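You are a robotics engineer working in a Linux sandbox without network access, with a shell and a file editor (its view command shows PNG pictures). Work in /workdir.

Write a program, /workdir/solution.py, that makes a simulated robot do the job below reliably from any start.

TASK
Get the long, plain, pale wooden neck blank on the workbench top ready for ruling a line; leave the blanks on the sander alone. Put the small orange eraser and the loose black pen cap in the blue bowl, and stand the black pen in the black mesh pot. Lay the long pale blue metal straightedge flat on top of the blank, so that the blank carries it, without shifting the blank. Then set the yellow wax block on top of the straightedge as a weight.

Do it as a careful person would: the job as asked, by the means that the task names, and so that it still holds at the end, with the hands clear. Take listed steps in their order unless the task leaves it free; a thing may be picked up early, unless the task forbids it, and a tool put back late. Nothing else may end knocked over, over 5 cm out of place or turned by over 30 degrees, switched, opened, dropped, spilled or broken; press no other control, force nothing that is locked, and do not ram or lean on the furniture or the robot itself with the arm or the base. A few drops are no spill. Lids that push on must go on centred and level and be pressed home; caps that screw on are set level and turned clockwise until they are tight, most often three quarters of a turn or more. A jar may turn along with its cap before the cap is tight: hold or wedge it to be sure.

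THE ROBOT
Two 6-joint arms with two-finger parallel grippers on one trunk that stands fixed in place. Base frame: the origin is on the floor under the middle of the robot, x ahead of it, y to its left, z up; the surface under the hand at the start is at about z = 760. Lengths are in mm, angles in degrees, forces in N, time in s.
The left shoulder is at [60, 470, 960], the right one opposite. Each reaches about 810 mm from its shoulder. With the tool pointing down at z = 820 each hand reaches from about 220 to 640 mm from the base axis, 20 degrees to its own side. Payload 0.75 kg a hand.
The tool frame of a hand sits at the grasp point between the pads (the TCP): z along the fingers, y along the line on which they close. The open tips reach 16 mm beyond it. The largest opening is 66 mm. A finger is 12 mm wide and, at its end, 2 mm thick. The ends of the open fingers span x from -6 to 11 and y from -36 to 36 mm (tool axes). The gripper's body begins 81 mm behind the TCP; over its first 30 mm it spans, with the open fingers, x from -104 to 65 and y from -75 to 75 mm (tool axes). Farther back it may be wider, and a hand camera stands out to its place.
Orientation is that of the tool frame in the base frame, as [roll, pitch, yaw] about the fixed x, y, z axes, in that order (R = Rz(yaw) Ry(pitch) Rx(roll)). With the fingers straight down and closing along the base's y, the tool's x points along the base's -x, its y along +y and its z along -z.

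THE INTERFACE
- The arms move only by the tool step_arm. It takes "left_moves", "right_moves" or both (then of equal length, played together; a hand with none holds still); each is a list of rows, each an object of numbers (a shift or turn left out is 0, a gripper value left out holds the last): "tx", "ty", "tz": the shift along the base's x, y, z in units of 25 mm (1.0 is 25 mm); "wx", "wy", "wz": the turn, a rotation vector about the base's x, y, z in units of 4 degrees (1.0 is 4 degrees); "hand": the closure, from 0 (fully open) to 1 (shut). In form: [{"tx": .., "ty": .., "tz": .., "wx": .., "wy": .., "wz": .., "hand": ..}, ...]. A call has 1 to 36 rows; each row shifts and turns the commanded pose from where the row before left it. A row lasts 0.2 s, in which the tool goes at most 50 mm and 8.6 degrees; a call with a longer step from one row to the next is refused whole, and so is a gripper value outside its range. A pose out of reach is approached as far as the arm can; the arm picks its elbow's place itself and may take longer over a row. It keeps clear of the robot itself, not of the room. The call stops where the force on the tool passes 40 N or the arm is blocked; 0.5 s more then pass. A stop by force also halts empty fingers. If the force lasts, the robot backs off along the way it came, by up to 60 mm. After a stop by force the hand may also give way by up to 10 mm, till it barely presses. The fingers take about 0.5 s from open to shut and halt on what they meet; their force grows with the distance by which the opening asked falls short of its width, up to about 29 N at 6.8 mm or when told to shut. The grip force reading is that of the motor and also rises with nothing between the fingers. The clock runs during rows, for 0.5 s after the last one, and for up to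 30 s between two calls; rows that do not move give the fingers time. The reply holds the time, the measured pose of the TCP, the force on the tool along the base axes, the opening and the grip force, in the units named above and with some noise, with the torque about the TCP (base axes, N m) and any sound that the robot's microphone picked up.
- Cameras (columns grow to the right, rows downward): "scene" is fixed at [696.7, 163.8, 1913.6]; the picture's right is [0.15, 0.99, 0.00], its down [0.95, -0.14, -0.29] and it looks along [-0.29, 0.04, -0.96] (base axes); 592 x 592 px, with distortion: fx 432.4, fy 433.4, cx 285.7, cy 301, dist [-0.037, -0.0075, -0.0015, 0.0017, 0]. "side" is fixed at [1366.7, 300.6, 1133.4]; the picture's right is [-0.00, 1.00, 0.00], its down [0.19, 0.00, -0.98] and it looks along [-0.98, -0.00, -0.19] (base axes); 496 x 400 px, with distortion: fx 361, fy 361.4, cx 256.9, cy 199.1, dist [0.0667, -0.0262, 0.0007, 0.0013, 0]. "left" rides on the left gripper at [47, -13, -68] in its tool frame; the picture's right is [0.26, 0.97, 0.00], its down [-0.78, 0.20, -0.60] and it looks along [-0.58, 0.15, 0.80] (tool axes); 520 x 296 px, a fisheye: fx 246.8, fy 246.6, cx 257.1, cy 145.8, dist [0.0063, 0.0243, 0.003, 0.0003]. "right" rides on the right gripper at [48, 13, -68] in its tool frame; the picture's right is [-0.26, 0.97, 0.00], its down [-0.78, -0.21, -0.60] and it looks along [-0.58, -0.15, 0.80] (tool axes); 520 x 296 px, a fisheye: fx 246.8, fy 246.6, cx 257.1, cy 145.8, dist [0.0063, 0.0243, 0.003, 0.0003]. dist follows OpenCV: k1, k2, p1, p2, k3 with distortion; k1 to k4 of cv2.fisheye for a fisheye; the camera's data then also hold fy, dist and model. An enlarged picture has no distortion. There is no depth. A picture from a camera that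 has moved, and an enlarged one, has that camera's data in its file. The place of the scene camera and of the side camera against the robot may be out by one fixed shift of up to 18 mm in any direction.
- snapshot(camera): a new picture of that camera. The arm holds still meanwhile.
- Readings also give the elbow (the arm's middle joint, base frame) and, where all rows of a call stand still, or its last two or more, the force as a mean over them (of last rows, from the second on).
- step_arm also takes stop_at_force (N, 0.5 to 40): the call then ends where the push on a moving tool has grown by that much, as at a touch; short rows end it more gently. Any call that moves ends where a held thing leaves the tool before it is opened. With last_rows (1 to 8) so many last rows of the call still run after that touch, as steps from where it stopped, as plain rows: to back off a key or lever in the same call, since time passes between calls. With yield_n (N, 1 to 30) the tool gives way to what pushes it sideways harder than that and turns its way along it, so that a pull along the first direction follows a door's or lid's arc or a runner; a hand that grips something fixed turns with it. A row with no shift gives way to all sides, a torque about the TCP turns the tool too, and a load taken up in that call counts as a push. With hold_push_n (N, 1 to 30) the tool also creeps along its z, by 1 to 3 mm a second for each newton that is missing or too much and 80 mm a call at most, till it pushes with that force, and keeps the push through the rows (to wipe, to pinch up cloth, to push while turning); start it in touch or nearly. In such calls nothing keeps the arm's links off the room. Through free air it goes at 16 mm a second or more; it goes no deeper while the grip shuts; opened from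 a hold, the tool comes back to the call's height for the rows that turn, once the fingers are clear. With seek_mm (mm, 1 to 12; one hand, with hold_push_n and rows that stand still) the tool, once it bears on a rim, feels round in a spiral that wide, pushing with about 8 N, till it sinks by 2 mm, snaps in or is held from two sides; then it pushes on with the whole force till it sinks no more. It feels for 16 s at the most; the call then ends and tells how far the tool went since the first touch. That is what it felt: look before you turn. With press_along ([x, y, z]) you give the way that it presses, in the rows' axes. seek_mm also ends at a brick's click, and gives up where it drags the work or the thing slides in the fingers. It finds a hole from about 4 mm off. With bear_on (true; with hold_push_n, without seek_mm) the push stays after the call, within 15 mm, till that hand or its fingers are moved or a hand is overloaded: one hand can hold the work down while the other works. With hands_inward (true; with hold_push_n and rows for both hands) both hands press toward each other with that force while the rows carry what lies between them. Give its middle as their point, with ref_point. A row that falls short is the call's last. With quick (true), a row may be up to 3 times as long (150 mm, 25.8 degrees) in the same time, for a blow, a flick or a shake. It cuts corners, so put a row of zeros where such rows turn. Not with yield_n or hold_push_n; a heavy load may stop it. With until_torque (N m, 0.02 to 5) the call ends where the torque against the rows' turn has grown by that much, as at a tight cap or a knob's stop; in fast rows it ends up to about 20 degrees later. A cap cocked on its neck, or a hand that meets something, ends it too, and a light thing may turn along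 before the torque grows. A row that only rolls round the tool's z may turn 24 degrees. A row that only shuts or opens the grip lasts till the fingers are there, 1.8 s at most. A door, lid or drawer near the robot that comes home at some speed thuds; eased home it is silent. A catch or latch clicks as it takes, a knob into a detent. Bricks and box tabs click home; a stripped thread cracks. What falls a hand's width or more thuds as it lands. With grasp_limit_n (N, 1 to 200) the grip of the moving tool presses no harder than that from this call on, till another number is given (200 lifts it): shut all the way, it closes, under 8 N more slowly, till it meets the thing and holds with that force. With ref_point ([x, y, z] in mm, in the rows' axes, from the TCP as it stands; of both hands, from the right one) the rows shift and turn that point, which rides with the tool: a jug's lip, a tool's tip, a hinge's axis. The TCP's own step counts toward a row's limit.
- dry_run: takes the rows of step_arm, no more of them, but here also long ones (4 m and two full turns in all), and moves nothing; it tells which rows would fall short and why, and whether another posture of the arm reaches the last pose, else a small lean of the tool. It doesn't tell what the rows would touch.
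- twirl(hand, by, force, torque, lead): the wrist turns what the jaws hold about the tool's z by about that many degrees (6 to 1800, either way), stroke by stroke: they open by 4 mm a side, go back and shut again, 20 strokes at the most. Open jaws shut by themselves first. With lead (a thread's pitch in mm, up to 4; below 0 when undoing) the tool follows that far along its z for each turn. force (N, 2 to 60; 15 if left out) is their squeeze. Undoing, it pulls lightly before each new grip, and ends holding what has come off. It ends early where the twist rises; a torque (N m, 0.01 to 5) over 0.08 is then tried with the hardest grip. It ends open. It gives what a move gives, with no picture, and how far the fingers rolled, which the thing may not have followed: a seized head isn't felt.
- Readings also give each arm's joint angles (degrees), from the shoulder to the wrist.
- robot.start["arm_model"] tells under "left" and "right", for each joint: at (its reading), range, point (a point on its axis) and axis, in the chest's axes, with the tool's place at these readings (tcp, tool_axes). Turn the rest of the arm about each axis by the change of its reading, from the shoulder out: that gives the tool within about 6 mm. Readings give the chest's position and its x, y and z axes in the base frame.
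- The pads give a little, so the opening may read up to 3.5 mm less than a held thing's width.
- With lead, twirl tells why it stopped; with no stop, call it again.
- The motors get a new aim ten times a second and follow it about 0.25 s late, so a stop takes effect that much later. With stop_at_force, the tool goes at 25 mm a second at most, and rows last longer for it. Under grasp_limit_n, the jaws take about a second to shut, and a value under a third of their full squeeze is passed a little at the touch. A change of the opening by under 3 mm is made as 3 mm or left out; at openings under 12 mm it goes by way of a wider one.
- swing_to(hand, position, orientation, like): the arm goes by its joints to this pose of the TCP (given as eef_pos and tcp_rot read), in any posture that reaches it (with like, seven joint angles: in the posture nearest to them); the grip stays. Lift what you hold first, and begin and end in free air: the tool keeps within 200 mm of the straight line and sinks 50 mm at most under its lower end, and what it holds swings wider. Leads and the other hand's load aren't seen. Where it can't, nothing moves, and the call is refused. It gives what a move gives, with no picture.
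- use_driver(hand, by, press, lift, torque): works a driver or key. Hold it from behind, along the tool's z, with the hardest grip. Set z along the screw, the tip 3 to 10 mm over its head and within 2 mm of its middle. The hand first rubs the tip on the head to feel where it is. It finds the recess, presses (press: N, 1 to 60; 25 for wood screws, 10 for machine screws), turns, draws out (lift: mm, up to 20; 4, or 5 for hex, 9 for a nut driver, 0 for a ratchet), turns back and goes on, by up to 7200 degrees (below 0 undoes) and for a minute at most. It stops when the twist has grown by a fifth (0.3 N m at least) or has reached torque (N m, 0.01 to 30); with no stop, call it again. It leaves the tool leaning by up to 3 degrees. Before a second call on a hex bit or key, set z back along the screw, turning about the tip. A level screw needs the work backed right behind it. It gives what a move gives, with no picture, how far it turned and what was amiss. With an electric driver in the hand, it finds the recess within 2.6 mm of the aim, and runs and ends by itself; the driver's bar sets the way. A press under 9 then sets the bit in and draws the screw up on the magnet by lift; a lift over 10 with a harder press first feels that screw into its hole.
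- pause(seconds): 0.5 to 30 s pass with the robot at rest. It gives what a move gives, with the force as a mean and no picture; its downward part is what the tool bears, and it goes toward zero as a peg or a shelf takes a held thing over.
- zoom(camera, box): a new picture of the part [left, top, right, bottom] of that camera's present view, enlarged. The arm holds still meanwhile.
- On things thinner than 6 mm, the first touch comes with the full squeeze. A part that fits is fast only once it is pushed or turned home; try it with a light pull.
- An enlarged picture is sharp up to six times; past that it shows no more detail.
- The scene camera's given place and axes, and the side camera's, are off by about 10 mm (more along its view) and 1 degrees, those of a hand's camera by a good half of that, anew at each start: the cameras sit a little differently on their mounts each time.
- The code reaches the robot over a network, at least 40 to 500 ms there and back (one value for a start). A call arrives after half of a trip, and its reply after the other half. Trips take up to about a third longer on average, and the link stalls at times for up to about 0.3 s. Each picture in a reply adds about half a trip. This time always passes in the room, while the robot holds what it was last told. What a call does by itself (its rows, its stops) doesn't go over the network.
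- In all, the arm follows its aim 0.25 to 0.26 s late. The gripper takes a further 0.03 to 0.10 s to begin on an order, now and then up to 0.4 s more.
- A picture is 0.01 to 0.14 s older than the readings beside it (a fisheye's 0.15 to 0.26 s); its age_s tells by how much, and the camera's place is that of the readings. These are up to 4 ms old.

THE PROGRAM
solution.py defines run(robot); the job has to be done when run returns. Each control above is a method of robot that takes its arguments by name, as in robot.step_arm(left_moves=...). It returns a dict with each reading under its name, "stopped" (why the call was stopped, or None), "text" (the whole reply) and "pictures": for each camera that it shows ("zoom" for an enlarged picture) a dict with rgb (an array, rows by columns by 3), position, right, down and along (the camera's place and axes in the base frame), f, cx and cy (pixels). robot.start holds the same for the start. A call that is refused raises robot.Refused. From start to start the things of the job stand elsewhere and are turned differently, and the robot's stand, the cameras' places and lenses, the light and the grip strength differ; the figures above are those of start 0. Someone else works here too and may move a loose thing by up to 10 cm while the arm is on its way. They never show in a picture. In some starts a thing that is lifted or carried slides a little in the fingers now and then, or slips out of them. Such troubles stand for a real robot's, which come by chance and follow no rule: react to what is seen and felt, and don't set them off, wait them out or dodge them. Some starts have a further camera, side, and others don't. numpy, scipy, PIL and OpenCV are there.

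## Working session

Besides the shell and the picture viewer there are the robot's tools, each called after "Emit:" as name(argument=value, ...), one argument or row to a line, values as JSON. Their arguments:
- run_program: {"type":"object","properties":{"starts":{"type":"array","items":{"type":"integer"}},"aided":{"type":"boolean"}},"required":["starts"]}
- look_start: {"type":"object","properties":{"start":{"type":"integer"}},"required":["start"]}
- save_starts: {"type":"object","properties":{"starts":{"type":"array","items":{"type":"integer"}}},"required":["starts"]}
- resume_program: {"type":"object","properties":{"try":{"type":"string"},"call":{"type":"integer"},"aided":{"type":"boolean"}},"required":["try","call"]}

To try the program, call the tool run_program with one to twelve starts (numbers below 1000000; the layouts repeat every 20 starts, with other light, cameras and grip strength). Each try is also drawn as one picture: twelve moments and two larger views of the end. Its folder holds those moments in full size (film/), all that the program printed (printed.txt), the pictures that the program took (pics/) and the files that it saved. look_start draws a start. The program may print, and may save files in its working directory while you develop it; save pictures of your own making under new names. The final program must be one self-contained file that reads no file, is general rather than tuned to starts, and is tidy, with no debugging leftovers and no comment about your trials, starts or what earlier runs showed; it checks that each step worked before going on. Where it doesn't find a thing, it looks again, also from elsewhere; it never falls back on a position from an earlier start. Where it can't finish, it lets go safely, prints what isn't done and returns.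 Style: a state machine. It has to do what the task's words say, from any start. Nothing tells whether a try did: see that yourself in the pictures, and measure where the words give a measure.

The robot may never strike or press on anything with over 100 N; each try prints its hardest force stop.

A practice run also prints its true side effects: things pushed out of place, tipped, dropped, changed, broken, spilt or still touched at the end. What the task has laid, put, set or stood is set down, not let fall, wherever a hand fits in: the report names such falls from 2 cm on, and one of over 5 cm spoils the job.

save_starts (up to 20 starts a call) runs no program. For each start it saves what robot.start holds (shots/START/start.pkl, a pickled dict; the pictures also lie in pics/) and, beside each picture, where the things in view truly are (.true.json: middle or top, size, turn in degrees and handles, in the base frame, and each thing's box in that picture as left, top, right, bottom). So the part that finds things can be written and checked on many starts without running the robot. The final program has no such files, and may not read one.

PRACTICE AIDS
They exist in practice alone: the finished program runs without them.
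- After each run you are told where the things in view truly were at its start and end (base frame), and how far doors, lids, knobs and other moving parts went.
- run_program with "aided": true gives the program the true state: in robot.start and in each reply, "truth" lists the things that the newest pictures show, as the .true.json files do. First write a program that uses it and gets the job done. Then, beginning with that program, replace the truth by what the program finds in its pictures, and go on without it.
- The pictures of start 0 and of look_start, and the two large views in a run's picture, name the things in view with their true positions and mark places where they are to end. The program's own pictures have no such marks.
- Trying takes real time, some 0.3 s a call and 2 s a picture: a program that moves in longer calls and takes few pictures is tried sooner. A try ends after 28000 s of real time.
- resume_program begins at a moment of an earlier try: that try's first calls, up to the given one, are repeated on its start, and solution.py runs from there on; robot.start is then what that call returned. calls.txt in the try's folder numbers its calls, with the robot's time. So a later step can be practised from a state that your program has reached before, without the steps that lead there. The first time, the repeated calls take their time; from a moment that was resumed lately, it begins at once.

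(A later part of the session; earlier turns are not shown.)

```bash
cd /workdir; cat src/p8_job.py
```

```text
# ---------------------------------------------------------------------------------- the steps of the job

ALL_WAYS = tuple(range(0, 360, 30))


class State(Enum):
    CALIBRATE = auto()
    SURVEY = auto()
    CHOOSE = auto()
    SEARCH = auto()
    APPROACH = auto()
    GRASP = auto()
    CARRY = auto()
    SET_DOWN = auto()
    SWING = auto()
    CHECK = auto()
    RECOVER = auto()
    FINISH = auto()
    END = auto()


def hand_pose(position, yaw, lean=0.0, toward=0.0):
    """Fingers down and turned by `yaw`, then leant so that they point toward a compass heading."""
    return frame(position, rotation(lean * rotation(toward * Z) @ -Y) @ rotation(yaw * Z) @ DOWN)


class Step:
    """One thing, how it is handled and what it is to go in or on."""

    after_grasp = State.CARRY

    def __init__(self, job, task, thing, target, handling):
        self.job, self.place = job, job.workplace
        self.task, self.thing, self.target, self.handling = task, thing, target, handling

    def search(self):
        """Look for the thing or the target, whichever is missing, with the hand camera."""
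        missing = self.target if self.target.pose is None else self.thing
        for pose in self.job.lookouts():
            self.job.travel(pose, near=25)
            if self.place.find(missing, self.job.hand_view()):
                return True
        return False

    def see_thing(self):
        """With the hand near the thing: find it afresh."""
        return self.job.refind(self.thing)

    def lookout(self, hover):
        """The tool pose, at or near this one above the site, from which the target is seen."""
        return hover

    def see_target(self):
        """With the thing held near its site: find the target afresh."""
        return self.job.refind(self.target)

    def see_result(self):
        """With the hand raised again: find the thing where it was set down."""
        self.job.look_at(self.thing.position, self.job.arm.pose)
        return self.job.refind(self.thing)


class PutInBowl(Step):
    def site(self):
        """Off the middle, to leave room for the other thing."""
        return Site(np.r_[self.target.position[:2], BOWL_FLOOR], ALL_WAYS, (5, 5, 10, 6, 6, 4),
                    aside=19 - 0.3 * self.handling.width, early=20)

    def see_result(self):
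        self.job.look_at(self.thing.position, self.job.arm.pose)
        return self.job.refind(self.target) and self.job.refind(self.thing)

    def done(self):
        return self.thing.pose is not None and self.place.apart(self.thing.position, self.target) < 48


class StandInPot(Step):
    def site(self):
        return Site(np.r_[self.target.position[:2], POT_FLOOR], ALL_WAYS, (4, 4, 10, 6, 6, 0),
                    upright=True, hover=POT_RIM - POT_FLOOR + 20, early=50)

    def lookout(self, hover):
        """The fingers hide the pot from their own camera, so the hand has to leave it to the other."""
        arm, planner = self.job.arm, self.job.planner
        for pose in (frame([*shift, 0]) @ hover for reach in range(0, 200, 30) for shift in circle(reach, 8)):
            if (planner.strain(pose) + planner.crowding(pose, arm.gap, self.thing) < planner.strain(hover) + 20
                    and arm.leaves_in_sight(pose, carry(self.target.pose, self.target.body)) > 0.8):
                return pose
        return hover

    def see_target(self):
        return self.place.find(self.target, self.job.scene_view([self.target.position]), 130)

    def see_in_pot(self):
        """Look over the pot's rim, from up to three sides."""
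        self.place.pen_in_pot = True
        outward = heading(self.target.position - self.job.arm.kinematics.shoulder)
        for toward in outward + np.array([0, 35, -35]):
            self.job.look_at(np.r_[self.target.position[:2], POT_RIM + 10], hand_pose(0, toward, 30, toward))
            if self.place.sees_pen_in_pot(self.job.hand_view()):
                return True
        self.place.pen_in_pot = False
        return False

    def see_result(self):
        """The pen shows in the pot or, black against black, it lies nowhere round the standing pot."""
        self.thing.pose, before = None, self.target.position
        if not self.see_in_pot():
            self.place.pen_in_pot = True
            self.job.survey()
            self.place.pen_in_pot &= self.place.apart(before, self.target) < 20
        return self.place.pen_in_pot

    def search(self):
        return (self.target.pose is not None and self.see_in_pot()) or super().search()

    def done(self):
        return self.place.pen_in_pot


class BarStep(Step):
    """The bars are too long for the hand camera: it places the hand, and the scene camera the bars."""

    def see_thing(self):
        self.job.hand_view()
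        return self.place.find_bars(self.job.scene_view([]))

    see_result = see_thing


class MakeRoom(BarStep):
    """Needed only where the straightedge lies so near the blank that no finger fits in between."""

    after_grasp = State.SWING

    def offset(self):
        """How far the straightedge's middle lies aside of the blank's."""
        return self.target.local(self.thing.position)[1]

    def site(self):
        """Swung about the end that lies beside the blank, so that the middle moves away from it."""
        along = np.sign(self.thing.local(self.target.position)[0]) * self.thing.length / 2
        pivot = carry(self.thing.pose, along * X)
        away = np.sign(self.offset()) * (70 - abs(self.offset())) * self.target.pose[:3, 1]
        middle = pivot + unit(self.thing.position + away - pivot) * abs(along)
        return Site(np.r_[middle[:2], BENCH], (heading((pivot - middle) / along),), (0,) * 6, hover=self.handling.lift)

    def done(self):
        return self.thing.pose is None or self.place.blank_covered or abs(self.offset()) > 62


class LayStraightedge(BarStep):
    def site(self):
        along = np.clip(self.target.local(self.thing.position)[0], -90, 90)
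        return Site(carry(self.target.pose, along * X), (heading(self.target.pose[:, 0]),), (0,) * 6, hover=20)

    def see_target(self):
        """The blank is hidden under the straightedge now; the hand camera checks where the hand is."""
        self.job.hand_view()
        return True

    def done(self):
        if not self.place.blank_covered:
            return False
        ends = carry(self.target.pose, np.outer((-0.5, 0.5), self.target.length * X))
        return np.abs(self.thing.local(ends)[:, 1]).max() < 11


class WeighDown(Step):
    def site(self):
        along = self.target.local(self.place.blank.position)[0] / 2
        yaw = heading(self.target.pose[:, 0])
        return Site(carry(self.target.pose, along * X), (yaw, yaw + 180), (15, 0, 0, 0, 0, 0), hover=35)

    def see_target(self):
        self.job.hand_view()
        return self.place.find_bars(self.job.scene_view([]))

    def done(self):
        return self.thing.pose is not None and self.target.inset(self.thing.position) > 11


# ---------------------------------------------------------------------------------- the state machine

class Job:
    PARKED = [hand_pose((100, 200, 1150), -70), hand_pose((170, 700, 1150), 60)]    # out of the camera's way
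    RIGHT_STOWED = np.array([130, -80, 1140])
    MOST_SETBACKS = 8           # for each step

    def __init__(self, robot):
        self.robot = robot
        self.arm = Arm(robot)
        self.workplace = place = Workplace()
        self.planner = Planner(self.arm.kinematics, place)
        self.steps = [
            PutInBowl(self, 'put the eraser in the bowl', place.eraser, place.bowl,
                      Handling(22, 40, 30, 2.5, 12, places=(8,))),
            PutInBowl(self, 'put the pen cap in the bowl', place.cap, place.bowl,
                      Handling(12, 27, 20, 0.5, 10, touch=3.5)),
            StandInPot(self, 'stand the pen in the pot', place.pen, place.pot,
                       Handling(9, 26, 34, 0.5, 14, places=(-38, 38), leans=(10, 20, 30), rolls=(0,), touch=3.5)),
            MakeRoom(self, 'make room beside the straightedge', place.straightedge, place.blank,
                     Handling(44, 66, 66, -16, 200, places=(-450, 450), leans=(0,), rolls=(0,), lift=12, pace=6)),
            LayStraightedge(self, 'lay the straightedge on the blank', place.straightedge, place.blank,
                            Handling(44, 60, 64, -16, 200, leans=(0,), rolls=(0,), lift=42, pace=9)),
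            WeighDown(self, 'set the wax block on the straightedge', place.wax, place.straightedge,
                      Handling(45, 66, 66, 6, 18, leans=(0, 10, 20), rolls=(0, 8)))]
        self.step = self.grasp = self.holding = self.picked_at = self.goal = None
        self.setbacks = Counter()
        self.calibrated = self.surveyed = False

    def run(self):
        handlers = {State.CALIBRATE: self.calibrate, State.SURVEY: self.survey, State.CHOOSE: self.choose,
                    State.SEARCH: self.search, State.APPROACH: self.approach, State.GRASP: self.take,
                    State.CARRY: self.bring, State.SET_DOWN: self.set_down, State.SWING: self.swing, State.CHECK: self.check,
                    State.RECOVER: self.recover, State.FINISH: self.finish}
        state = State.CALIBRATE
        while state is not State.END:
            try:
                self.note(state)
                state = handlers[state]()
            except Setback as setback:
                print(f'{state.name}: {setback}')
                self.setbacks[self.step] += 1
                if state is State.FINISH:
                    state = State.END
                else:
                    state = State.RECOVER if self.setbacks[self.step] < self.MOST_SETBACKS else State.FINISH
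        undone = [step.task for step in self.steps if not step.done()]
        print('Not done: ' + '; '.join(undone) if undone else 'All steps are done.')

    def note(self, state):
        pass

    # -- looking and travelling

    def hand_view(self):
        camera = self.arm.hand_camera()
        self.arm.match(camera, self.arm.joints)
        return View([camera]).balance(self.workplace.bare_bench())

    def scene_view(self, spots):
        return View(self.arm.scene_cameras(spots)).balance(self.workplace.bare_bench())

    def whole_bench(self):
        return self.scene_view([self.workplace.blank.position + [110, y, 0] for y in (380, 30, -300)])

    def refind(self, thing):
        """Look for a thing near its last place with the hand camera and, failing that, from above."""
        return (self.workplace.find(thing, self.hand_view(), 130)
                or self.workplace.find(thing, self.scene_view([thing.position]), 130))

    def travel(self, goal, near=4.0):
        """Go up as far as needed, across, and down to the goal."""
        arm = self.arm
        if np.linalg.norm(difference(goal, arm.pose) * np.repeat([1, 3], 3)) < near:
            return
        moved = self.step.thing if len(arm.load) else None
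        poses = self.planner.way(arm.pose, goal, arm.gap, arm.load, moved)
        if poses[0][2, 3] > arm.pose[2, 3] + 3:
            arm.settle(poses[0], near=6, tries=2)
        arm.follow(poses[1:])
        arm.settle(goal, near, tries=2)

    def look_at(self, point, turned_as):
        """Move the hand, turned as in the given pose, till its camera has this point well in view."""
        self.travel(frame(point + 10 * Z, turned_as[:3, :3]) @ frame([10, 0, -HOVER - 30]), near=12)

    def park(self):
        pose = self.PARKED[0 if self.calibrated else self.setbacks[None] % 2]
        if self.workplace.blank.pose is None:
            self.arm.follow(self.planner.arc(self.arm.pose, pose, 20)[1:])
        else:
            self.travel(pose, near=40)

    def lookouts(self):
        """Hand poses from which its camera sees the bench in different ways."""
        middle = np.r_[self.workplace.blank.position[:2], BENCH + 12 * (self.setbacks[self.step] % 3)]
        return [hand_pose(middle + offset, *turn) for offset, *turn in (
            ((20, 0, 240), 0), ((0, 70, 155), -90), ((30, 100, 155), 60),
            ((140, -30, 165), -20, 15, -20), ((40, -210, 185), -30, 25, -50))]

    def take_stock(self, view):
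        place = self.workplace
        settled = [step.thing for step in self.steps if step.done()]
        if not place.find_bars(view):
            raise Setback('the blank and the straightedge are not in sight')
        for thing in place.things:
            if not place.find(thing, view) and thing not in settled:
                thing.pose = None
        place.pen_in_pot &= place.pen.pose is None

    # -- the states

    def calibrate(self):
        arm, place = self.arm, self.workplace
        right = frame(self.robot.pause(seconds=0.5)['right_eef_pos'])
        if right[1, 3] > -200:
            self.robot.step_arm(right_moves=rows_between([right, frame(self.RIGHT_STOWED)], 30))
        self.park()
        arm.calibration = calibration = Calibration(arm.kinematics, arm.calibration.nominal_mount)
        place.blank.pose = None
        if not place.find_bars(self.scene_view([]), stretch=True):
            raise Setback('the blank and the straightedge are not in sight')
        view = self.whole_bench()
        calibration.map = BenchMap(view, place.blank, place.straightedge)
        pictures = []
        for pose in self.lookouts():
            self.travel(pose, near=25)
            if not pictures:
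                arm.measure_play()
            pictures.append((arm.hand_camera(), arm.joints))
        if not calibration.fit_fingers([camera for camera, _ in pictures], arm.gap):
            raise Setback('the hand camera does not show the fingers clearly')
        if sum(arm.match(*picture) for picture in pictures) < 3:
            raise Setback('the hand camera does not recognise the bench')
        calibration.fix_map()
        for camera in view.cameras:
            camera.pose = calibration.scene_pose(camera)
        self.take_stock(view)
        self.calibrated = True
        return State.CHOOSE

    def survey(self):
        self.park()
        self.take_stock(self.whole_bench())
        self.surveyed = True
        return State.CHOOSE

    def choose(self):
        self.step = next((step for step in self.steps if not step.done()), None)
        if self.step is None:
            return State.FINISH if self.surveyed else State.SURVEY
        self.surveyed = False
        return State.SEARCH if self.step.thing.pose is None or self.step.target.pose is None else State.APPROACH

    def search(self):
        if not self.step.search():
            raise Setback(f'the {self.step.thing.name} or the {self.step.target.name} is nowhere to be seen')
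        return State.CHOOSE

    def approach(self):
        step, thing = self.step, self.step.thing
        self.grasp = self.planner.grasp(thing, step.handling, step.site())
        before = thing.pose
        self.travel(thing.pose @ self.grasp.lookout, near=7)
        self.arm.open(step.handling.opening)
        if not step.see_thing():
            raise Setback(f'the {thing.name} is no longer where it was')
        change = difference(thing.pose, before)
        if np.linalg.norm(change[:3]) < 15 and np.linalg.norm(change[3:]) < 12 and not step.done():
            return State.GRASP
        self.setbacks[step] += 0.5
        return State.CHOOSE if self.setbacks[step] < self.MOST_SETBACKS else State.FINISH

    def take(self):
        arm, thing, handling = self.arm, self.step.thing, self.step.handling
        self.picked_at = thing.pose @ self.grasp.approach
        arm.lower(raised(self.picked_at, -handling.touch), slack=handling.touch + 4, early=handling.touch + 4)
        arm.shut(handling.force)
        if not 0.6 * handling.width - 1.5 < arm.gap < handling.width + 5:
            raise Setback(f'the fingers shut to {arm.gap:.0f} mm, which is not the width of the {thing.name}')
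        if thing is self.workplace.straightedge:
            arm.calibration.map.forget_bars()
        self.holding = self.grasp.holding
        arm.hold(carry(np.linalg.inv(self.holding), thing.body), handling.pace)
        arm.settle(raised(self.picked_at, handling.lift), near=5, tries=3)
        return self.step.after_grasp

    def bring(self):
        step = self.step
        for _ in range(4):
            site = step.site()
            _, self.goal = self.planner.set_down(step.thing, self.grasp, self.holding, site)
            self.travel(step.lookout(raised(self.goal, site.hover)))
            if not step.see_target():
                raise Setback(f'the {step.target.name} is no longer where it was')
            shift = step.site().middle - site.middle
            if np.linalg.norm(shift) < 12:
                self.goal = frame(shift) @ self.goal
                return State.SET_DOWN
        raise Setback(f'the {step.target.name} is somewhere else at each look')

    def set_down(self):
        site = self.step.site()
        self.travel(raised(self.goal, site.hover), near=15)
        self.let_go(raised(self.goal, -1.5), site.early)
        self.step.thing.pose = self.goal @ np.linalg.inv(self.holding)
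        return State.CHECK

    def swing(self):
        """Draw the raised end of the straightedge aside while its other end rests on the bench."""
        site = self.step.site()
        goal = frame(site.middle + BAR_HEIGHT * Z, rotation(site.yaws[0] * Z)) @ self.holding
        self.arm.straight_to(raised(goal, site.hover))
        self.let_go(goal, early=np.inf)
        return State.SURVEY

    def let_go(self, goal, early):
        self.arm.lower(goal, slack=12, early=early)
        self.arm.open(self.step.handling.letting_go)
        self.arm.settle(raised(self.arm.pose, HOVER), near=10, tries=2)

    def check(self):
        self.arm.open(OPEN)
        if not (self.step.see_result() and self.step.done()):
            raise Setback(f'the {self.step.thing.name} is not seen where it was set down')
        return State.CHOOSE

    def recover(self):
        arm = self.arm
        arm.wait()
        if not self.calibrated:
            return State.CALIBRATE
        if arm.holds_something and self.step.after_grasp is State.SWING:
            self.let_go(raised(arm.pose, -self.step.handling.lift), early=np.inf)
        if arm.holds_something:
            self.travel(raised(self.picked_at, self.step.handling.lift))
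            view = self.whole_bench()
            for thing in (self.workplace.bowl, self.workplace.pot):
                self.workplace.find(thing, view)
            return State.CARRY
        arm.open(max(arm.gap, self.step.handling.opening if self.step else 0))
        arm.settle(raised(arm.pose, np.clip(BENCH + 220 - arm.pose[2, 3], 0, HOVER)), near=10, tries=2)
        return State.SURVEY

    def finish(self):
        self.arm.wait()
        if self.arm.holds_something:
            self.travel(raised(self.picked_at, self.step.handling.lift))
            self.let_go(self.picked_at, early=np.inf)
        self.arm.open(OPEN)
        self.park()
        return State.END


def run(robot):
    Job(robot).run()
```

```bash
cd /workdir; cat src/p1_base.py src/p2_bars.py
```

```text
"""Get a neck blank ready for ruling a line.

The left arm puts the eraser and the pen cap in the bowl, stands the pen in the pot, lays the
straightedge on the blank and sets the wax block on the straightedge.

The scene camera finds the things and maps the texture of the bench. The hand camera is matched
against that map, which calibrates the cameras and the arm. A state machine (class Job) then
takes the steps in order, looks before each grasp and set-down, and checks each result.

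Lengths are in mm, angles in degrees, forces in N. Poses are 4 x 4 matrices in the base frame.
"""
from collections import Counter
from dataclasses import dataclass, replace
from enum import Enum, auto
from itertools import product
from typing import Callable

import cv2
import numpy as np
from scipy.ndimage import distance_transform_edt, map_coordinates
from scipy.optimize import least_squares
from scipy.spatial.transform import Rotation

BENCH = 760.0                   # height of the bench top
BAR_HEIGHT = 22.0               # of the blank and of the straightedge
BAR_TOP = BENCH + BAR_HEIGHT
OPEN = 66.0                     # widest opening of the gripper
X, Y, Z = np.eye(3)


class Setback(Exception):
    """A step did not go as planned; the message tells what was seen or felt."""


# ---------------------------------------------------------------------------------- geometry

def rotation(vector):
    return cv2.Rodrigues(np.radians(np.asarray(vector, float)))[0]


def frame(position, axes=np.eye(3)):
    pose = np.eye(4)
    pose[:3, :3], pose[:3, 3] = axes, position
    return pose


def carry(pose, points):
    """Points given in the frame `pose`, expressed in its parent frame."""
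    return np.asarray(points, float) @ pose[:3, :3].T + pose[:3, 3]


def displaced(pose, change):
    """The pose shifted by change[:3] and turned on the spot by the rotation vector change[3:]."""
    return frame(pose[:3, 3] + change[:3], rotation(change[3:]) @ pose[:3, :3])


def raised(pose, height):
    return frame(pose[:3, 3] + height * Z, pose[:3, :3])


def difference(goal, pose):
    """The change that displaces `pose` to `goal`."""
    turn = Rotation.from_matrix(goal[:3, :3] @ pose[:3, :3].T).as_rotvec(degrees=True)
    return np.r_[goal[:3, 3] - pose[:3, 3], turn]


def heading(vector):
    return np.degrees(np.arctan2(vector[1], vector[0]))


def wrapped(angle):
    return (angle + 180) % 360 - 180


def unit(vectors):
    return vectors / np.linalg.norm(vectors, axis=-1, keepdims=True)


def box_distance(points, low, high):
    beyond = np.maximum(low - points, points - high)
    return np.linalg.norm(np.maximum(beyond, 0), axis=-1) + np.minimum(beyond.max(axis=-1), 0)


def line_distance(points, start, end):
    line = np.subtract(end, start)
    share = np.clip((points - start) @ line / (line @ line), 0, 1)
    return np.linalg.norm(points - start - share[:, None] * line, axis=-1)


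def plane_grid(low, high, level, step):
    """Points of a level grid; rows run along x, columns along y."""
    xs, ys = np.meshgrid(*(np.arange(a, b, step) for a, b in zip(low, high)), indexing='ij')
    return np.stack([xs, ys, np.full_like(xs, level, dtype=float)], -1)


def sighted_at(level, points, eye):
    """Where the lines of sight from the eye through these points cross a level."""
    return eye + (points - eye) * (level - eye[2]) / (points[..., 2:] - eye[2])


def climb(score, start, steps, halvings):
    """Pattern search for the highest score near `start`."""
    best, top = np.array(start, float), score(start)
    moves = np.diag(np.array(steps, float))
    moves = moves[moves.any(axis=1)]
    for _ in range(halvings):
        for _ in range(25):
            before = top
            for move in (*moves, *-moves):
                value = score(best + move)
                if value > top:
                    best, top = best + move, value
            if top == before:
                break
        moves = moves / 2
    return best, top


# ---------------------------------------------------------------------------------- the arm's shape

class Kinematics:
    """Waist, shoulder, elbow and a spherical wrist, with the sizes that the robot reports."""

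    USED = [0, 1, 3, 4, 5, 6]       # the third of the seven joint readings is a dummy

    def __init__(self, start):
        model = start['arm_model']['left']
        shoulder, elbow, wrist = np.array(model['point'], float)[[1, 3, 5]]
        waist, lift = model['at'][:2]
        self.shoulder = shoulder + start['chest position']
        self.upper = (elbow - shoulder) @ rotation(-waist * Z) @ rotation(lift * Y)
        self.forearm = np.linalg.norm(wrist - elbow)
        self.hand = np.linalg.norm(model['tcp'] - wrist)
        self.limits = np.array(model['range'], float)[self.USED]

    def links(self, joints):
        """Elbow, wrist and tool pose."""
        waist = rotation(-joints[0] * Z)
        elbow = self.shoulder + waist @ rotation(joints[1] * Y) @ self.upper
        axes = waist @ rotation((joints[1] + joints[2]) * Y)
        wrist = elbow + self.forearm * axes[:, 2]
        axes = axes @ rotation(-joints[3] * Z) @ rotation(joints[4] * Y) @ rotation(-joints[5] * Z)
        return elbow, wrist, frame(wrist + self.hand * axes[:, 2], axes)

    def forward(self, joints):
        return self.links(joints)[2]

    def to_wrist(self, pose):
        return pose[:3, 3] - self.hand * pose[:3, 2] - self.shoulder

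    def inverse(self, pose):
        """Joint angles with the elbow up and the wrist bent down."""
        arm = self.to_wrist(pose)
        upper = np.linalg.norm(self.upper)
        span = min(np.linalg.norm(arm), upper + self.forearm - 1)
        inner = np.degrees(np.arccos((upper**2 + span**2 - self.forearm**2) / (2 * upper * span)))
        outer = np.degrees(np.arccos((self.forearm**2 + span**2 - upper**2) / (2 * self.forearm * span)))
        pitch = heading([arm[2], np.hypot(*arm[:2])])
        waist, lift = -heading(arm), pitch - inner - heading(self.upper[[2, 0]])
        axes = (rotation(-waist * Z) @ rotation((pitch + outer) * Y)).T @ pose[:3, :3]
        return np.array([waist, lift, pitch + outer - lift, -heading(axes[:, 2]),
                         np.degrees(np.arccos(np.clip(axes[2, 2], -1, 1))),
                         -heading([-axes[2, 0], axes[2, 1]])])


TIP = np.array([2.0, 0.0, 16.0])    # middle of the fingertips in the tool frame
TIP_WIDTH = 10.0


def finger_points(gap, side):
    """Points on the skin of one finger, in the tool frame."""
    sections = [(0, -5, 5, 1.5), (11, -8.5, 7.5, 6), (22, -12, 10, 10.5), (33, -16, 12, 15),
                (45, -20, 17, 21), (58, -25, 23, 26), (72, -27, 24, 28)]
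    return np.array([TIP + [x, side * (gap / 2 + y), -back] for back, low, high, thick in sections
                     for x, y in product((low, (low + high) / 2, high), (0, thick))])


def finger_outline(gap):
    """Points on the edges by which the hand camera sees the fingers against the bench."""
    points = []
    for side in (-1, 1):
        inner, half = side * gap / 2, TIP_WIDTH / 2
        points += [[x, inner, 0] for x in (-half / 2, 0, half / 2)] + [[half, inner + 0.75 * side, 0]]
        for back in np.linspace(2, 32, 9):
            points.append([half + 0.21 * back, inner + side * (1.5 + 0.42 * back), -back])
            points.append([-half - 0.33 * back, inner + side * 0.09 * back, -back])
    return TIP + np.array(points)


HAND_BODY = np.array([*product(np.linspace(-104, 65, 8), np.linspace(-75, 75, 7), [-81]),
                      *product((-113, 65), (-40, 0, 40), (-110, -150)),
                      *product((32, 62), (-28, 2), (-53, -68))], float)


def hand_points(gap):
    return np.vstack([finger_points(gap, -1), finger_points(gap, 1), HAND_BODY])


# ---------------------------------------------------------------------------------- pictures

class Camera:
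    """One picture with its lens and pose; `hidden` marks the pixels that the robot covers."""

    def __init__(self, picture):
        self.rgb = picture['rgb']
        axes = np.array([picture['right'], picture['down'], picture['along']], float).T
        self.given = frame(picture['position'], Rotation.from_matrix(axes).as_matrix())
        self.pose = self.given
        self.focal = np.array([picture['f'], picture.get('fy', picture['f'])])
        self.centre = np.array([picture['cx'], picture['cy']])
        self.distortion = np.array(picture.get('dist', np.zeros(5)), float)
        self.fisheye = picture.get('model') == 'fisheye'
        self.hidden = np.zeros(self.rgb.shape[:2], np.uint8)

    def project(self, points, pose=None):
        pose = self.pose if pose is None else pose
        x, y, z = np.moveaxis((points - pose[:3, 3]) @ pose[:3, :3], -1, 0)
        k = self.distortion
        if self.fisheye:
            radius = np.maximum(np.hypot(x, y), 1e-9)
            angle = np.minimum(np.arctan2(radius, z), 1.5)
            scale = angle * np.polyval([*k[3::-1], 1], angle**2) / radius
            u, v = x * scale, y * scale
        else:
            x, y = x / z, y / z
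            square = np.minimum(x * x + y * y, 1.5)
            scale = np.polyval([k[4], k[1], k[0], 1], square)
            u = x * scale + 2 * k[2] * x * y + k[3] * (square + 2 * x * x)
            v = y * scale + 2 * k[3] * x * y + k[2] * (square + 2 * y * y)
        return np.stack([u, v], -1) * self.focal + self.centre

    def hide(self, points, margin):
        """Mark the convex outline of these points, widened by `margin` pixels, as covered."""
        outline = cv2.convexHull(np.round(self.project(points)).astype(np.int32))
        cv2.fillConvexPoly(self.hidden, outline, 1)
        cv2.polylines(self.hidden, [outline], True, 1, 2 * margin)

    def sample(self, grid):
        """The colours at a grid of points, and which of them are in sight."""
        pixels = self.project(grid).astype(np.float32)
        covered = cv2.remap(self.hidden, pixels, None, cv2.INTER_NEAREST, borderValue=1)
        colours = cv2.remap(self.rgb, pixels, None, cv2.INTER_CUBIC, borderMode=cv2.BORDER_REPLICATE)
        return colours.astype(np.float32), covered == 0


@dataclass
class View:
    """Pictures taken from one place; the later ones are enlarged parts of the first."""

    cameras: list
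    white: tuple = (128, 128, 128)
    blind: Callable = None      # of points and eye: the places to leave out

    @property
    def eye(self):
        return self.cameras[0].pose[:3, 3]

    def sample(self, grid):
        """Colours relative to the bench's own, and which points are in sight."""
        colours, seen = self.cameras[0].sample(grid)
        for camera in self.cameras[1:]:
            detail, shown = camera.sample(grid)
            colours[shown], seen = detail[shown], seen | shown
        if self.blind:
            seen = seen & ~self.blind(grid, self.eye)
        return ((colours + 6) / np.add(self.white, 6)).astype(np.float32), seen

    def balance(self, bench_points):
        """Take the colour of the bare bench as white."""
        colours, seen = self.cameras[0].sample(bench_points)
        colours = colours[seen]
        if len(colours) < 20:
            colours = self.cameras[0].rgb.reshape(-1, 3)
        lightness = colours.mean(axis=1)
        self.white = np.median(colours[lightness >= 0.6 * np.percentile(lightness, 85)], axis=0)
        return self


def disc(diameter):
    return cv2.getStructuringElement(cv2.MORPH_ELLIPSE, (int(diameter) | 1,) * 2)


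def ramp(value, zero, one):
    return np.clip((value - zero) / (one - zero), 0, 1).astype(np.float32)


# ---------------------------------------------------------------------------------- the two long bars

class Solid:
    """Something with a pose and with a body, given by points on its skin."""

    @property
    def position(self):
        return self.pose[:3, 3]

    def local(self, points):
        return (points - self.position) @ self.pose[:3, :3]

    def distance(self, points):
        return box_distance(self.local(points), self.body.min(axis=0), self.body.max(axis=0))


@dataclass(eq=False)
class Bar(Solid):
    """The top face of the blank or of the straightedge."""
    name: str
    length: float
    widths: tuple               # at its two ends
    blueness: float             # how much blue counts, besides lightness, in telling it from the rest
    pose: np.ndarray = None     # middle of the top face, x along the bar

    @property
    def body(self):
        return np.vstack([block(share * self.length, max(self.widths), -BAR_HEIGHT)
                          for share in np.linspace(0.1, 1, 10)])

    def outline(self, widths):
        """Points round the top face in the bar's frame, with their outward normals."""
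        points, normals = [], []
        for side, width in zip((-1, 1), widths):
            for along in np.linspace(-0.49, 0.49, 70):
                points.append([along * self.length, side * np.interp(along, (-0.5, 0.5), widths) / 2, 0])
                normals.append(side * Y)
            for across in np.linspace(-0.4, 0.4, 12):
                points.append([side * self.length / 2, across * width, 0])
                normals.append(side * X)
        return np.array(points), np.array(normals)

    def inset(self, points):
        """How far inside the outline the points lie, seen from above."""
        local = self.local(points)
        half = np.interp(local[..., 0] / self.length, (-0.5, 0.5), self.widths) / 2
        return np.minimum(half - np.abs(local[..., 1]), self.length / 2 - np.abs(local[..., 0]))

    def shade(self, view, grid):
        colours, seen = view.sample(grid)
        logs = np.log(colours)
        return logs[..., 1] + self.blueness * (logs[..., 2] - logs[..., 0]), seen

    def contrast(self, view, pose, points, normals, depth):
        """The mean step in shade, from -1 to 1, across the outline and the foot of a blue side."""
        points, normals = carry(pose, points), normals @ pose[:3, :3].T
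        foot = (((view.eye - points) * normals).sum(axis=1) > 0) & (self.blueness > 0)
        points, normals = np.vstack([points, points[foot] - BAR_HEIGHT * Z]), np.vstack([normals, normals[foot]])
        shade, seen = self.shade(view, points + depth * np.array([-1, -0.5, 0.5, 1])[:, None, None] * normals)
        seen = seen.all(axis=0)
        step = (shade[:2].mean(axis=0) - shade[2:].mean(axis=0)) / 0.25
        return np.tanh(step) @ seen / max(seen.sum(), 0.75 * len(seen))

    def candidates(self, view):
        """The most likely (x, y, yaw) anywhere in front of the arm."""
        step, yaws = 4.0, np.arange(70, 110.1, 0.7)
        grid = plane_grid((100, -400), (800, 1200), BAR_TOP, step)
        shade, seen = self.shade(view, grid)
        seen = cv2.erode(seen.astype(np.uint8), disc(5))
        slopes = [np.tanh(slope / 0.06) * seen for slope in np.gradient(cv2.GaussianBlur(shade, (0, 0), 1))]
        points, normals = self.outline([np.mean(self.widths)] * 2)
        half = np.array([0.25, 0.52]) * self.length // step
        scores = np.zeros((len(yaws), *shade.shape))
        for score, yaw in zip(scores, yaws):
            turn = rotation(yaw * Z)[:2]
            cells = tuple(np.round(points @ turn.T / step + half).astype(int).T)
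            for slope, weights in zip(slopes, turn @ normals.T):
                kernel = np.zeros((2 * half + 1).astype(int), np.float32)
                np.add.at(kernel, cells, -weights)
                score += cv2.filter2D(slope, -1, kernel, borderType=cv2.BORDER_CONSTANT)
        for _ in range(3):
            turn, i, j = np.unravel_index(scores.argmax(), scores.shape)
            yield [*grid[i, j, :2], yaws[turn]]
            scores[:, max(i - 6, 0):i + 7] = 0

    def fit(self, view, guess, level, stretch):
        """Refine (x, y, yaw); `stretch` leaves the picture's scale free. Gives quality, pose and widths."""
        def placed(values):
            return frame([*values[:2], level], rotation(values[2] * Z))

        fits = []
        for widths in {self.widths, self.widths[::-1]}:
            points, normals = self.outline(widths)

            def score(values, depth):
                return self.contrast(view, placed(values), points * values[3], normals, depth)

            values = np.array([*guess, 1.0])
            for depth in (10, 5, 2.5):
                slides = np.outer(np.arange(-16, 17) * depth / 2, [*placed(values)[:2, 0], 0, 0])
                values = max(values + slides, key=lambda values: score(values, depth))
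                steps = np.array([0.4, 0.8, 0.06, 0.002 * stretch]) * depth
                values, top = climb(lambda values: score(values, depth), values, steps, 3)
            fits.append(((score(values, 5) + top) / 2, placed(values), widths))
        quality, pose, widths = max(fits, key=lambda fit: fit[0])
        colours, seen = view.sample(carry(pose, plane_grid((-380, -12), (381, 13), 0, 12.0)))
        tint = np.tanh((np.log(colours[..., 2] / colours[..., 0]) - 0.08) / 0.05) * seen
        self.tint = tint.mean()
        return quality + 0.3 * min(np.sign(self.blueness) * tint.mean(), 0), pose, widths

    def locate(self, view, support=None, stretch=False):
        """Find the bar, on the bench or on the bar `support`, and tell whether that succeeded."""
        guesses = list(self.candidates(view))
        if self.pose is not None:
            guesses.append([*sighted_at(BAR_TOP, self.position, view.eye)[:2], heading(self.pose[:, 0])])
        fits = []
        for *point, yaw in guesses:
            middle = sighted_at(BAR_TOP + BAR_HEIGHT, np.r_[point, BAR_TOP], view.eye)
            if support is None or support.pose is None or support.inset(middle) < 0:
                middle = np.r_[point, BAR_TOP]
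            fits.append(self.fit(view, [*middle[:2], yaw], middle[2], stretch))
        quality, pose, widths = max(fits, key=lambda fit: fit[0])
        self.quality = quality; self.dbg = fits
        if quality > 0.4:
            self.pose, self.widths = pose, widths
        return quality > 0.4
```

```bash
cd /workdir; cat src/p3_things.py src/p4_calib.py
```

```text
# ---------------------------------------------------------------------------------- the loose things

def tinted(hue, spread, weak, strong):
    """Evidence from hue and saturation, both taken in the plane of log(r/g) and log(g/b)."""
    def evidence(colours, step):
        logs = np.log(cv2.GaussianBlur(colours, (0, 0), 0.8))
        chroma = [logs[..., 0] - logs[..., 1], logs[..., 1] - logs[..., 2]]
        off_hue = np.abs(wrapped(heading(chroma) - hue))
        likeness = (ramp(np.hypot(*chroma), weak, strong) * ramp(off_hue, spread + 8, spread)
                    * ramp(colours.max(axis=-1), 0.2, 0.3))
        return cv2.morphologyEx(likeness, cv2.MORPH_CLOSE, disc(12 / step))
    return evidence


def thin_and_black(colours, step):
    """Darker than its surroundings, not blue, and neither wide nor as long as a bar's shadow."""
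    value = cv2.morphologyEx(colours.max(axis=-1), cv2.MORPH_OPEN, disc(5 / step))
    surround = np.minimum(*(cv2.morphologyEx(value, cv2.MORPH_CLOSE, shape)
                            for shape in (disc(24 / step), np.ones((1, int(170 / step) | 1)))))
    smooth = cv2.GaussianBlur(colours, (0, 0), 1.5 / step)
    return (ramp(value / surround, 0.72, 0.5) * ramp(value, 0.7, 0.5)
            * ramp(smooth[..., 2] / smooth[..., 0], 2.2, 1.6))


def black_mesh(colours, step):
    solid = cv2.morphologyEx(colours.max(axis=-1), cv2.MORPH_OPEN, disc(7 / step))
    logs = np.log(cv2.GaussianBlur(colours, (0, 0), 3 / step))
    return ramp(solid, 0.85, 0.65) * ramp(np.ptp(logs, axis=-1), 0.38, 0.24)


def block(length, width, height):
    return np.array([*product((-length / 2, length / 2), (-width / 2, width / 2), (0, height))])


def circle(radius, count=24):
    angles = np.linspace(0, 2 * np.pi, count, endpoint=False)
    return radius * np.c_[np.cos(angles), np.sin(angles)]


def rod(*sections):
    """A lying round body, alike at both ends, from (distance from its middle, radius) pairs."""
    thickest = max(radius for _, radius in sections)
    return np.array([[end * x, y, z + thickest]
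                     for end in (-1, 1) for x, radius in sections for y, z in circle(radius, 8)])


def vessel(*sections):
    """A standing round body from (height, radius) pairs."""
    return np.array([[x, y, z] for z, radius in sections for x, y in circle(radius)])


@dataclass(eq=False)
class Thing(Solid):
    """A loose thing: its shape, how it is recognised, and where it was last seen."""
    name: str
    body: np.ndarray            # convex; x along the thing, z up from what it rests on
    evidence: Callable          # of colours and grid step: from 0 to 1, how like the thing each looks
    period: int                 # the turn after which it is the same; 0 if it is round
    hull: np.ndarray = None     # the part that the evidence shows, if not the whole body
    mark: tuple = None          # a point and its colour, which tell the two ends apart
    margin: float = 16          # width of the band round the outline that must look unlike it
    sure: float = 0.58          # the overlap from which it counts as found in a new place
    pose: np.ndarray = None

    def __post_init__(self):
        self.hull = self.body if self.hull is None else self.hull

    @property
    def size(self):
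        return np.ptp(self.hull, axis=0)

    def outside(self, pose, eye, grid):
        """How far the grid's points lie outside the outline that the thing shows to the eye."""
        flat = sighted_at(grid.flat[2], carry(pose, self.hull), eye)[:, :2]
        corners = cv2.convexHull(flat.astype(np.float32))[:, 0]
        edges = np.roll(corners, -1, axis=0) - corners
        normals = edges[:, ::-1] * [1, -1] / np.linalg.norm(edges, axis=1, keepdims=True)
        return (grid[..., :2] @ normals.T - (corners * normals).sum(axis=1)).max(axis=-1)

    def look(self, view, low, high, level, step):
        """A grid at half the thing's height, the evidence on it and what of it is in sight."""
        grid = plane_grid(low, high, level + self.size[2] / 2, step)
        colours, seen = view.sample(grid)
        if seen.any():
            colours = colours[tuple(distance_transform_edt(~seen, return_distances=False, return_indices=True))]
        return grid, self.evidence(colours, step) * seen, seen

    def candidates(self, view, low, high, level, allowed):
        """The most likely (x, y, yaw) between the corners `low` and `high`."""
        step = np.clip(self.size.min() / 6, 1.5, 3)
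        reach = np.linalg.norm(self.size) / 2 + self.margin
        centre = (low + high) / 2
        grid, evidence, seen = self.look(view, low - reach, high + reach, level, step)
        patch = plane_grid(centre - reach, centre + reach, grid[0, 0, 2], step)
        yaws = np.arange(0, np.clip(self.period, 1, 180), min(15, 700 / self.size[0]))
        scores = []
        for yaw in yaws:
            outside = self.outside(frame([*centre, level], rotation(yaw * Z)), view.eye, patch)
            inner, whole = (outside < 0).astype(np.float32), (outside < self.margin).astype(np.float32)
            hit, stray, shown = (cv2.filter2D(image, -1, kernel, borderType=cv2.BORDER_CONSTANT)
                                 for image, kernel in ((evidence, inner), (evidence, whole - inner),
                                                       (seen.astype(np.float32), inner)))
            scores.append(hit / (np.maximum(shown, 0.5 * inner.sum()) + stray))
        scores = np.array(scores)
        best = scores.max(axis=0) * allowed(grid)
        for _ in range(3):
            cell = np.unravel_index(best.argmax(), best.shape)
            if best[cell] < 0.25:
                return
            for flip in range(0, max(self.period, 1), 180):
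                yield [*grid[cell][:2], yaws[scores[:, cell[0], cell[1]].argmax()] + flip]
            best[np.linalg.norm(grid - grid[cell], axis=-1) < self.size[0] / 2] = 0

    def fit(self, view, guess, level):
        """Refine (x, y, yaw). Gives the overlap of outline and evidence, and the pose."""
        step = np.clip(self.size.min() / 12, 1, 2.5)
        start = frame([*guess[:2], level], rotation(guess[2] * Z))
        reach = np.linalg.norm(self.size) / 2 + 40
        grid, evidence, seen = self.look(view, start[:2, 3] - reach, start[:2, 3] + reach, level, step)
        outside = self.outside(start, view.eye, grid)
        area, near = (outside < 0).sum(), outside < self.margin + 20
        grid, evidence, seen = grid[near][None], evidence[near], seen[near]

        def placed(values):
            return start @ frame([*values[:2], 0], rotation(values[2] * Z))

        def shares(values, margin):
            """The evidence in the outline, what is in sight of it, and the evidence round it."""
            outside = self.outside(placed(values), view.eye, grid)[0]
            inner = ramp(outside, step, -step)
            return np.array([evidence @ inner, seen @ inner,
                             evidence @ (ramp(outside, margin + step, margin) - inner)]) / area

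        steps = [4 * step, 2 * step, 250 / self.size[0] * bool(self.period)]
        values, _ = climb(lambda values: shares(values, 5) @ [1, -0.4, -0.3] - 0.001 * np.hypot(*values[:2]),
                          np.zeros(3), steps, 4)
        hit, shown, stray = shares(values, self.margin)
        quality = hit / (max(shown, 0.4) + stray)
        if self.mark is not None:
            point, colour = self.mark
            patch = carry(placed(values), plane_grid((-6, -6), (7, 7), 0, 3.0) + point)
            off_colour = np.linalg.norm(np.median(view.sample(patch)[0], axis=(0, 1)) - colour)
            quality += 0.05 * (1 - min(off_colour / 0.4, 1))
        return quality, placed(values)


# ---------------------------------------------------------------------------------- calibration

def texture(colours, seen):
    """Band-passed lightness, zero where nothing is seen."""
    weight = seen.astype(np.float32)
    lightness = np.log(colours.mean(axis=-1) + 0.1) * weight
    fine, broad = (cv2.GaussianBlur(lightness, (0, 0), sigma)
                   / np.maximum(cv2.GaussianBlur(weight, (0, 0), sigma), 1e-3) for sigma in (1, 5))
    return (fine - broad) * weight


class BenchMap:
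    """The texture of the bench and of the bars' tops at 1 mm a cell, from the scene camera."""

    HALF = 16                   # half the side of a patch that is matched

    def __init__(self, view, blank, straightedge):
        self.eye = view.eye
        self.layers = {}
        low, high = blank.pose[:2, 3] - [180, 540], blank.pose[:2, 3] + [420, 540]
        for level in (BENCH, BAR_TOP):
            grid = plane_grid(low, high, level, 1.0)
            colours, seen = view.sample(grid)
            if level == BENCH:
                bare = np.abs(np.log(cv2.GaussianBlur(colours, (0, 0), 3))).max(axis=-1) < 0.33
                seen &= cv2.erode(bare.astype(np.uint8), disc(15)) > 0
                seen &= blank.local(grid)[..., 1] < -45
            else:
                seen &= np.maximum(blank.inset(grid), straightedge.inset(grid)) > 2
            self.layers[level] = (grid, texture(colours, seen), seen)

    def forget_bars(self):
        self.layers.pop(BAR_TOP, None)

    def match(self, camera, to_world, radius):
        """Map points and the pixels at which the camera shows them, sought within `radius` mm."""
        points, pixels = [], []
        half, wide = self.HALF, self.HALF + radius
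        for grid, mapped, usable in self.layers.values():
            world = to_world(grid)
            colours, seen = camera.sample(world)
            offset = world - camera.pose[:3, 3]
            seen &= (offset**2).sum(axis=-1) < -3.0 * camera.focal[0] * offset[..., 2]
            if radius < 8:
                seen &= usable
            found = np.pad(texture(colours / 128, seen), radius)
            cover = cv2.blur((seen & usable).astype(np.float32), (2 * half + 1,) * 2,
                             borderType=cv2.BORDER_CONSTANT)
            cells = np.argwhere(cover[half:-half:11, half:-half:half] > 0.85) * [11, half] + half
            for i, j in cells[::len(cells) // 110 + 1]:
                scores = cv2.matchTemplate(found[i - half:i + wide + radius + 1, j - half:j + wide + radius + 1],
                                           mapped[i - half:i + half + 1, j - half:j + half + 1],
                                           cv2.TM_CCOEFF_NORMED)
                a, b = np.unravel_index(scores.argmax(), scores.shape)
                if scores[a, b] < 0.5 or min(a, b) == 0 or max(a, b) == 2 * radius:
                    continue
                shift = [peak - radius + (low - high) / (2 * (low + high - 2 * top) - 1e-9)
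                         for peak, (low, top, high) in ((a, scores[a - 1:a + 2, b]), (b, scores[a, b - 1:b + 2]))]
                points.append(grid[i, j])
                pixels.append(camera.project(to_world(grid[i, j] + [*shift, 0])))
        return np.reshape(points, (-1, 3)), np.reshape(pixels, (-1, 2))


@dataclass
class Sight:
    """A hand picture that was matched against the map."""
    camera: Camera
    reading: np.ndarray         # the tool pose as the motors read it
    joints: np.ndarray
    points: np.ndarray
    pixels: np.ndarray


class Calibration:
    """What the robot's readings get wrong, estimated from the hand camera's pictures.

    The unknowns are the scene camera's pose, the hand camera's mount, an offset for each joint,
    the height of the robot's stand and, for each picture, a small pose error of its own.
    """

    SCENE, MOUNT, OFFSETS, STAND = slice(0, 6), slice(6, 12), slice(12, 18), 18
    SPREAD = np.array([12, 12, 20, 1, 1, 1] + [6, 6, 6, 0.5, 0.5, 0.5] + [2] * 6 + [2])
    SIGHT_SPREAD = np.array([0.8, 0.8, 0.8, 0.1, 0.1, 0.1])

    def __init__(self, kinematics, mount):
        self.kinematics = kinematics
        self.nominal_mount = mount
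        self.values = np.zeros(len(self.SPREAD))
        self.expected, self.spread = self.values.copy(), self.SPREAD.astype(float)
        self.local = np.eye(4)      # what the newest picture adds to the model
        self.sights = []
        self.map = None
        self.finger_misfit = lambda change: np.zeros(1)

    def scene_pose(self, camera):
        return displaced(camera.given, self.values[self.SCENE])

    def mount(self, values):
        return displaced(self.nominal_mount, values[self.MOUNT])

    def modelled_tool(self, reading, joints, values):
        forward = self.kinematics.forward
        error = forward(joints + values[self.OFFSETS]) @ np.linalg.inv(forward(joints))
        return raised(error @ reading, values[self.STAND])

    def true_tool(self, reading, joints):
        return self.local @ self.modelled_tool(reading, joints, self.values)

    def joints_for(self, tool):
        """The joint readings at which the tool truly has this pose."""
        modelled = raised(np.linalg.inv(self.local) @ tool, -self.values[self.STAND])
        return self.kinematics.inverse(modelled) - self.values[self.OFFSETS]

    def to_world(self, points, values=None):
        """Where map points truly lie."""
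        change = (self.values if values is None else values)[self.SCENE]
        rays = (points - self.map.eye) @ rotation(change[3:]).T
        eye = self.map.eye + change[:3]
        return eye + rays * (points[..., 2:] - eye[2]) / rays[..., 2:]

    def fit_fingers(self, cameras, gap):
        """Find the camera's mount from the outline of the open fingers, dark in every picture."""
        greys = [camera.rgb.mean(axis=-1) for camera in cameras]
        lightest = np.max([grey / np.percentile(grey, 75) for grey in greys], axis=0)
        dark = cv2.resize(lightest, None, fx=3, fy=3, interpolation=cv2.INTER_CUBIC) < 0.55
        distance = np.where(dark, 0.5 - distance_transform_edt(dark), distance_transform_edt(~dark) - 0.5) / 3
        distance, outline = cv2.GaussianBlur(distance, (0, 0), 1.5), finger_outline(gap)

        def misfit(change):
            pixels = cameras[0].project(outline, displaced(self.nominal_mount, change))
            return map_coordinates(distance, 3 * pixels.T[::-1] + 1, order=1, mode='nearest') / 0.6

        spread = self.SPREAD[self.MOUNT]
        fit = min((least_squares(lambda change: np.r_[misfit(change), change / spread], [x, y, 0, 0, 0, 0],
                                 loss='soft_l1', x_scale=spread) for x, y in product((-10, 0, 10), repeat=2)),
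                  key=lambda fit: fit.cost)
        good = np.mean(np.abs(misfit(fit.x)) < 1.5) > 0.85
        if good:
            self.values[self.MOUNT], self.finger_misfit = fit.x, misfit
        return good

    def resect(self, camera, points, pixels, spread):
        """Move the camera to the pose that most matches agree on; tell which ones do."""
        world, start = self.to_world(points), camera.pose

        def misfit(change):
            return camera.project(world, displaced(start, change)) - pixels

        error = misfit(np.zeros(6))
        slopes = np.stack([misfit(change) - error for change in np.diag(spread) / 100], -1) * 100
        triples = np.random.default_rng(0).integers(len(points), size=(3000, 3))
        rows, wanted = slopes[triples].reshape(-1, 6, 6), -error[triples].reshape(-1, 6, 1)
        trials = np.linalg.solve(rows.swapaxes(1, 2) @ rows + np.eye(6), rows.swapaxes(1, 2) @ wanted)[..., 0]
        agreed = np.linalg.norm(error + np.einsum('pij,tj->tpi', slopes, trials), axis=-1) < 3
        best = agreed.sum(axis=1).argmax()
        change = least_squares(lambda change: np.r_[misfit(change)[agreed[best]].ravel(), change / spread],
                               trials[best] * spread, loss='cauchy', f_scale=0.7, x_scale=spread).x
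        camera.pose = displaced(start, change)
        return np.linalg.norm(misfit(change), axis=1) < 1.5

    def place(self, camera, joints):
        """Give a hand picture its true pose, by the map if it matches, else by the model."""
        reading = camera.given @ np.linalg.inv(self.nominal_mount)
        expected = self.true_tool(reading, joints) @ self.mount(self.values)
        camera.pose = expected
        for radius in (10, 4) if len(self.sights) >= 3 else (75, 20, 8, 4):
            points, pixels = self.map.match(camera, self.to_world, radius)
            spread = np.repeat([0.5, 0.08], 3) * radius
            agreed = self.resect(camera, points, pixels, spread) if len(points) >= 8 else []
            if sum(agreed) < 6:
                break
        self.dbg = (sum(agreed), len(agreed))
        if sum(agreed) < max(15, 0.5 * len(agreed)):
            camera.pose = expected
            return False
        self.sights.append(Sight(camera, reading, joints, points[agreed], pixels[agreed]))
        del self.sights[5:-4]
        self.adjust()
        return True

    def fix_map(self):
        """Keep the map where it is from now on, so that places seen at different times agree."""
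        self.expected[self.SCENE], self.spread[self.SCENE] = self.values[self.SCENE], 0.001

    def adjust(self):
        """Fit all unknowns to the matched pictures and the fingers' outline."""
        count = len(self.SPREAD)
        spread = np.r_[self.spread, np.tile(self.SIGHT_SPREAD, len(self.sights))]
        nothing = np.zeros(len(spread) - count)

        def modelled(sight, values):
            return self.modelled_tool(sight.reading, sight.joints, values) @ self.mount(values)

        def misfit(values):
            parts = [(values - np.r_[self.expected, nothing]) / spread, self.finger_misfit(values[self.MOUNT])]
            for sight, own in zip(self.sights, values[count:].reshape(-1, 6)):
                pixels = sight.camera.project(self.to_world(sight.points, values),
                                              displaced(modelled(sight, values), own))
                parts.append((pixels - sight.pixels).ravel() / (0.07 * np.sqrt(len(pixels) + 20)))
            return np.concatenate(parts)

        values = least_squares(misfit, np.r_[self.values, nothing], x_scale=spread, ftol=1e-4, max_nfev=15).x
        newest = self.sights[-1]
        newest.camera.pose = displaced(modelled(newest, values), values[-6:])
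        self.values = values[:count]
        self.local = newest.camera.pose @ np.linalg.inv(modelled(newest, values))
        self.dbg2 = values[count:].reshape(-1, 6)
```

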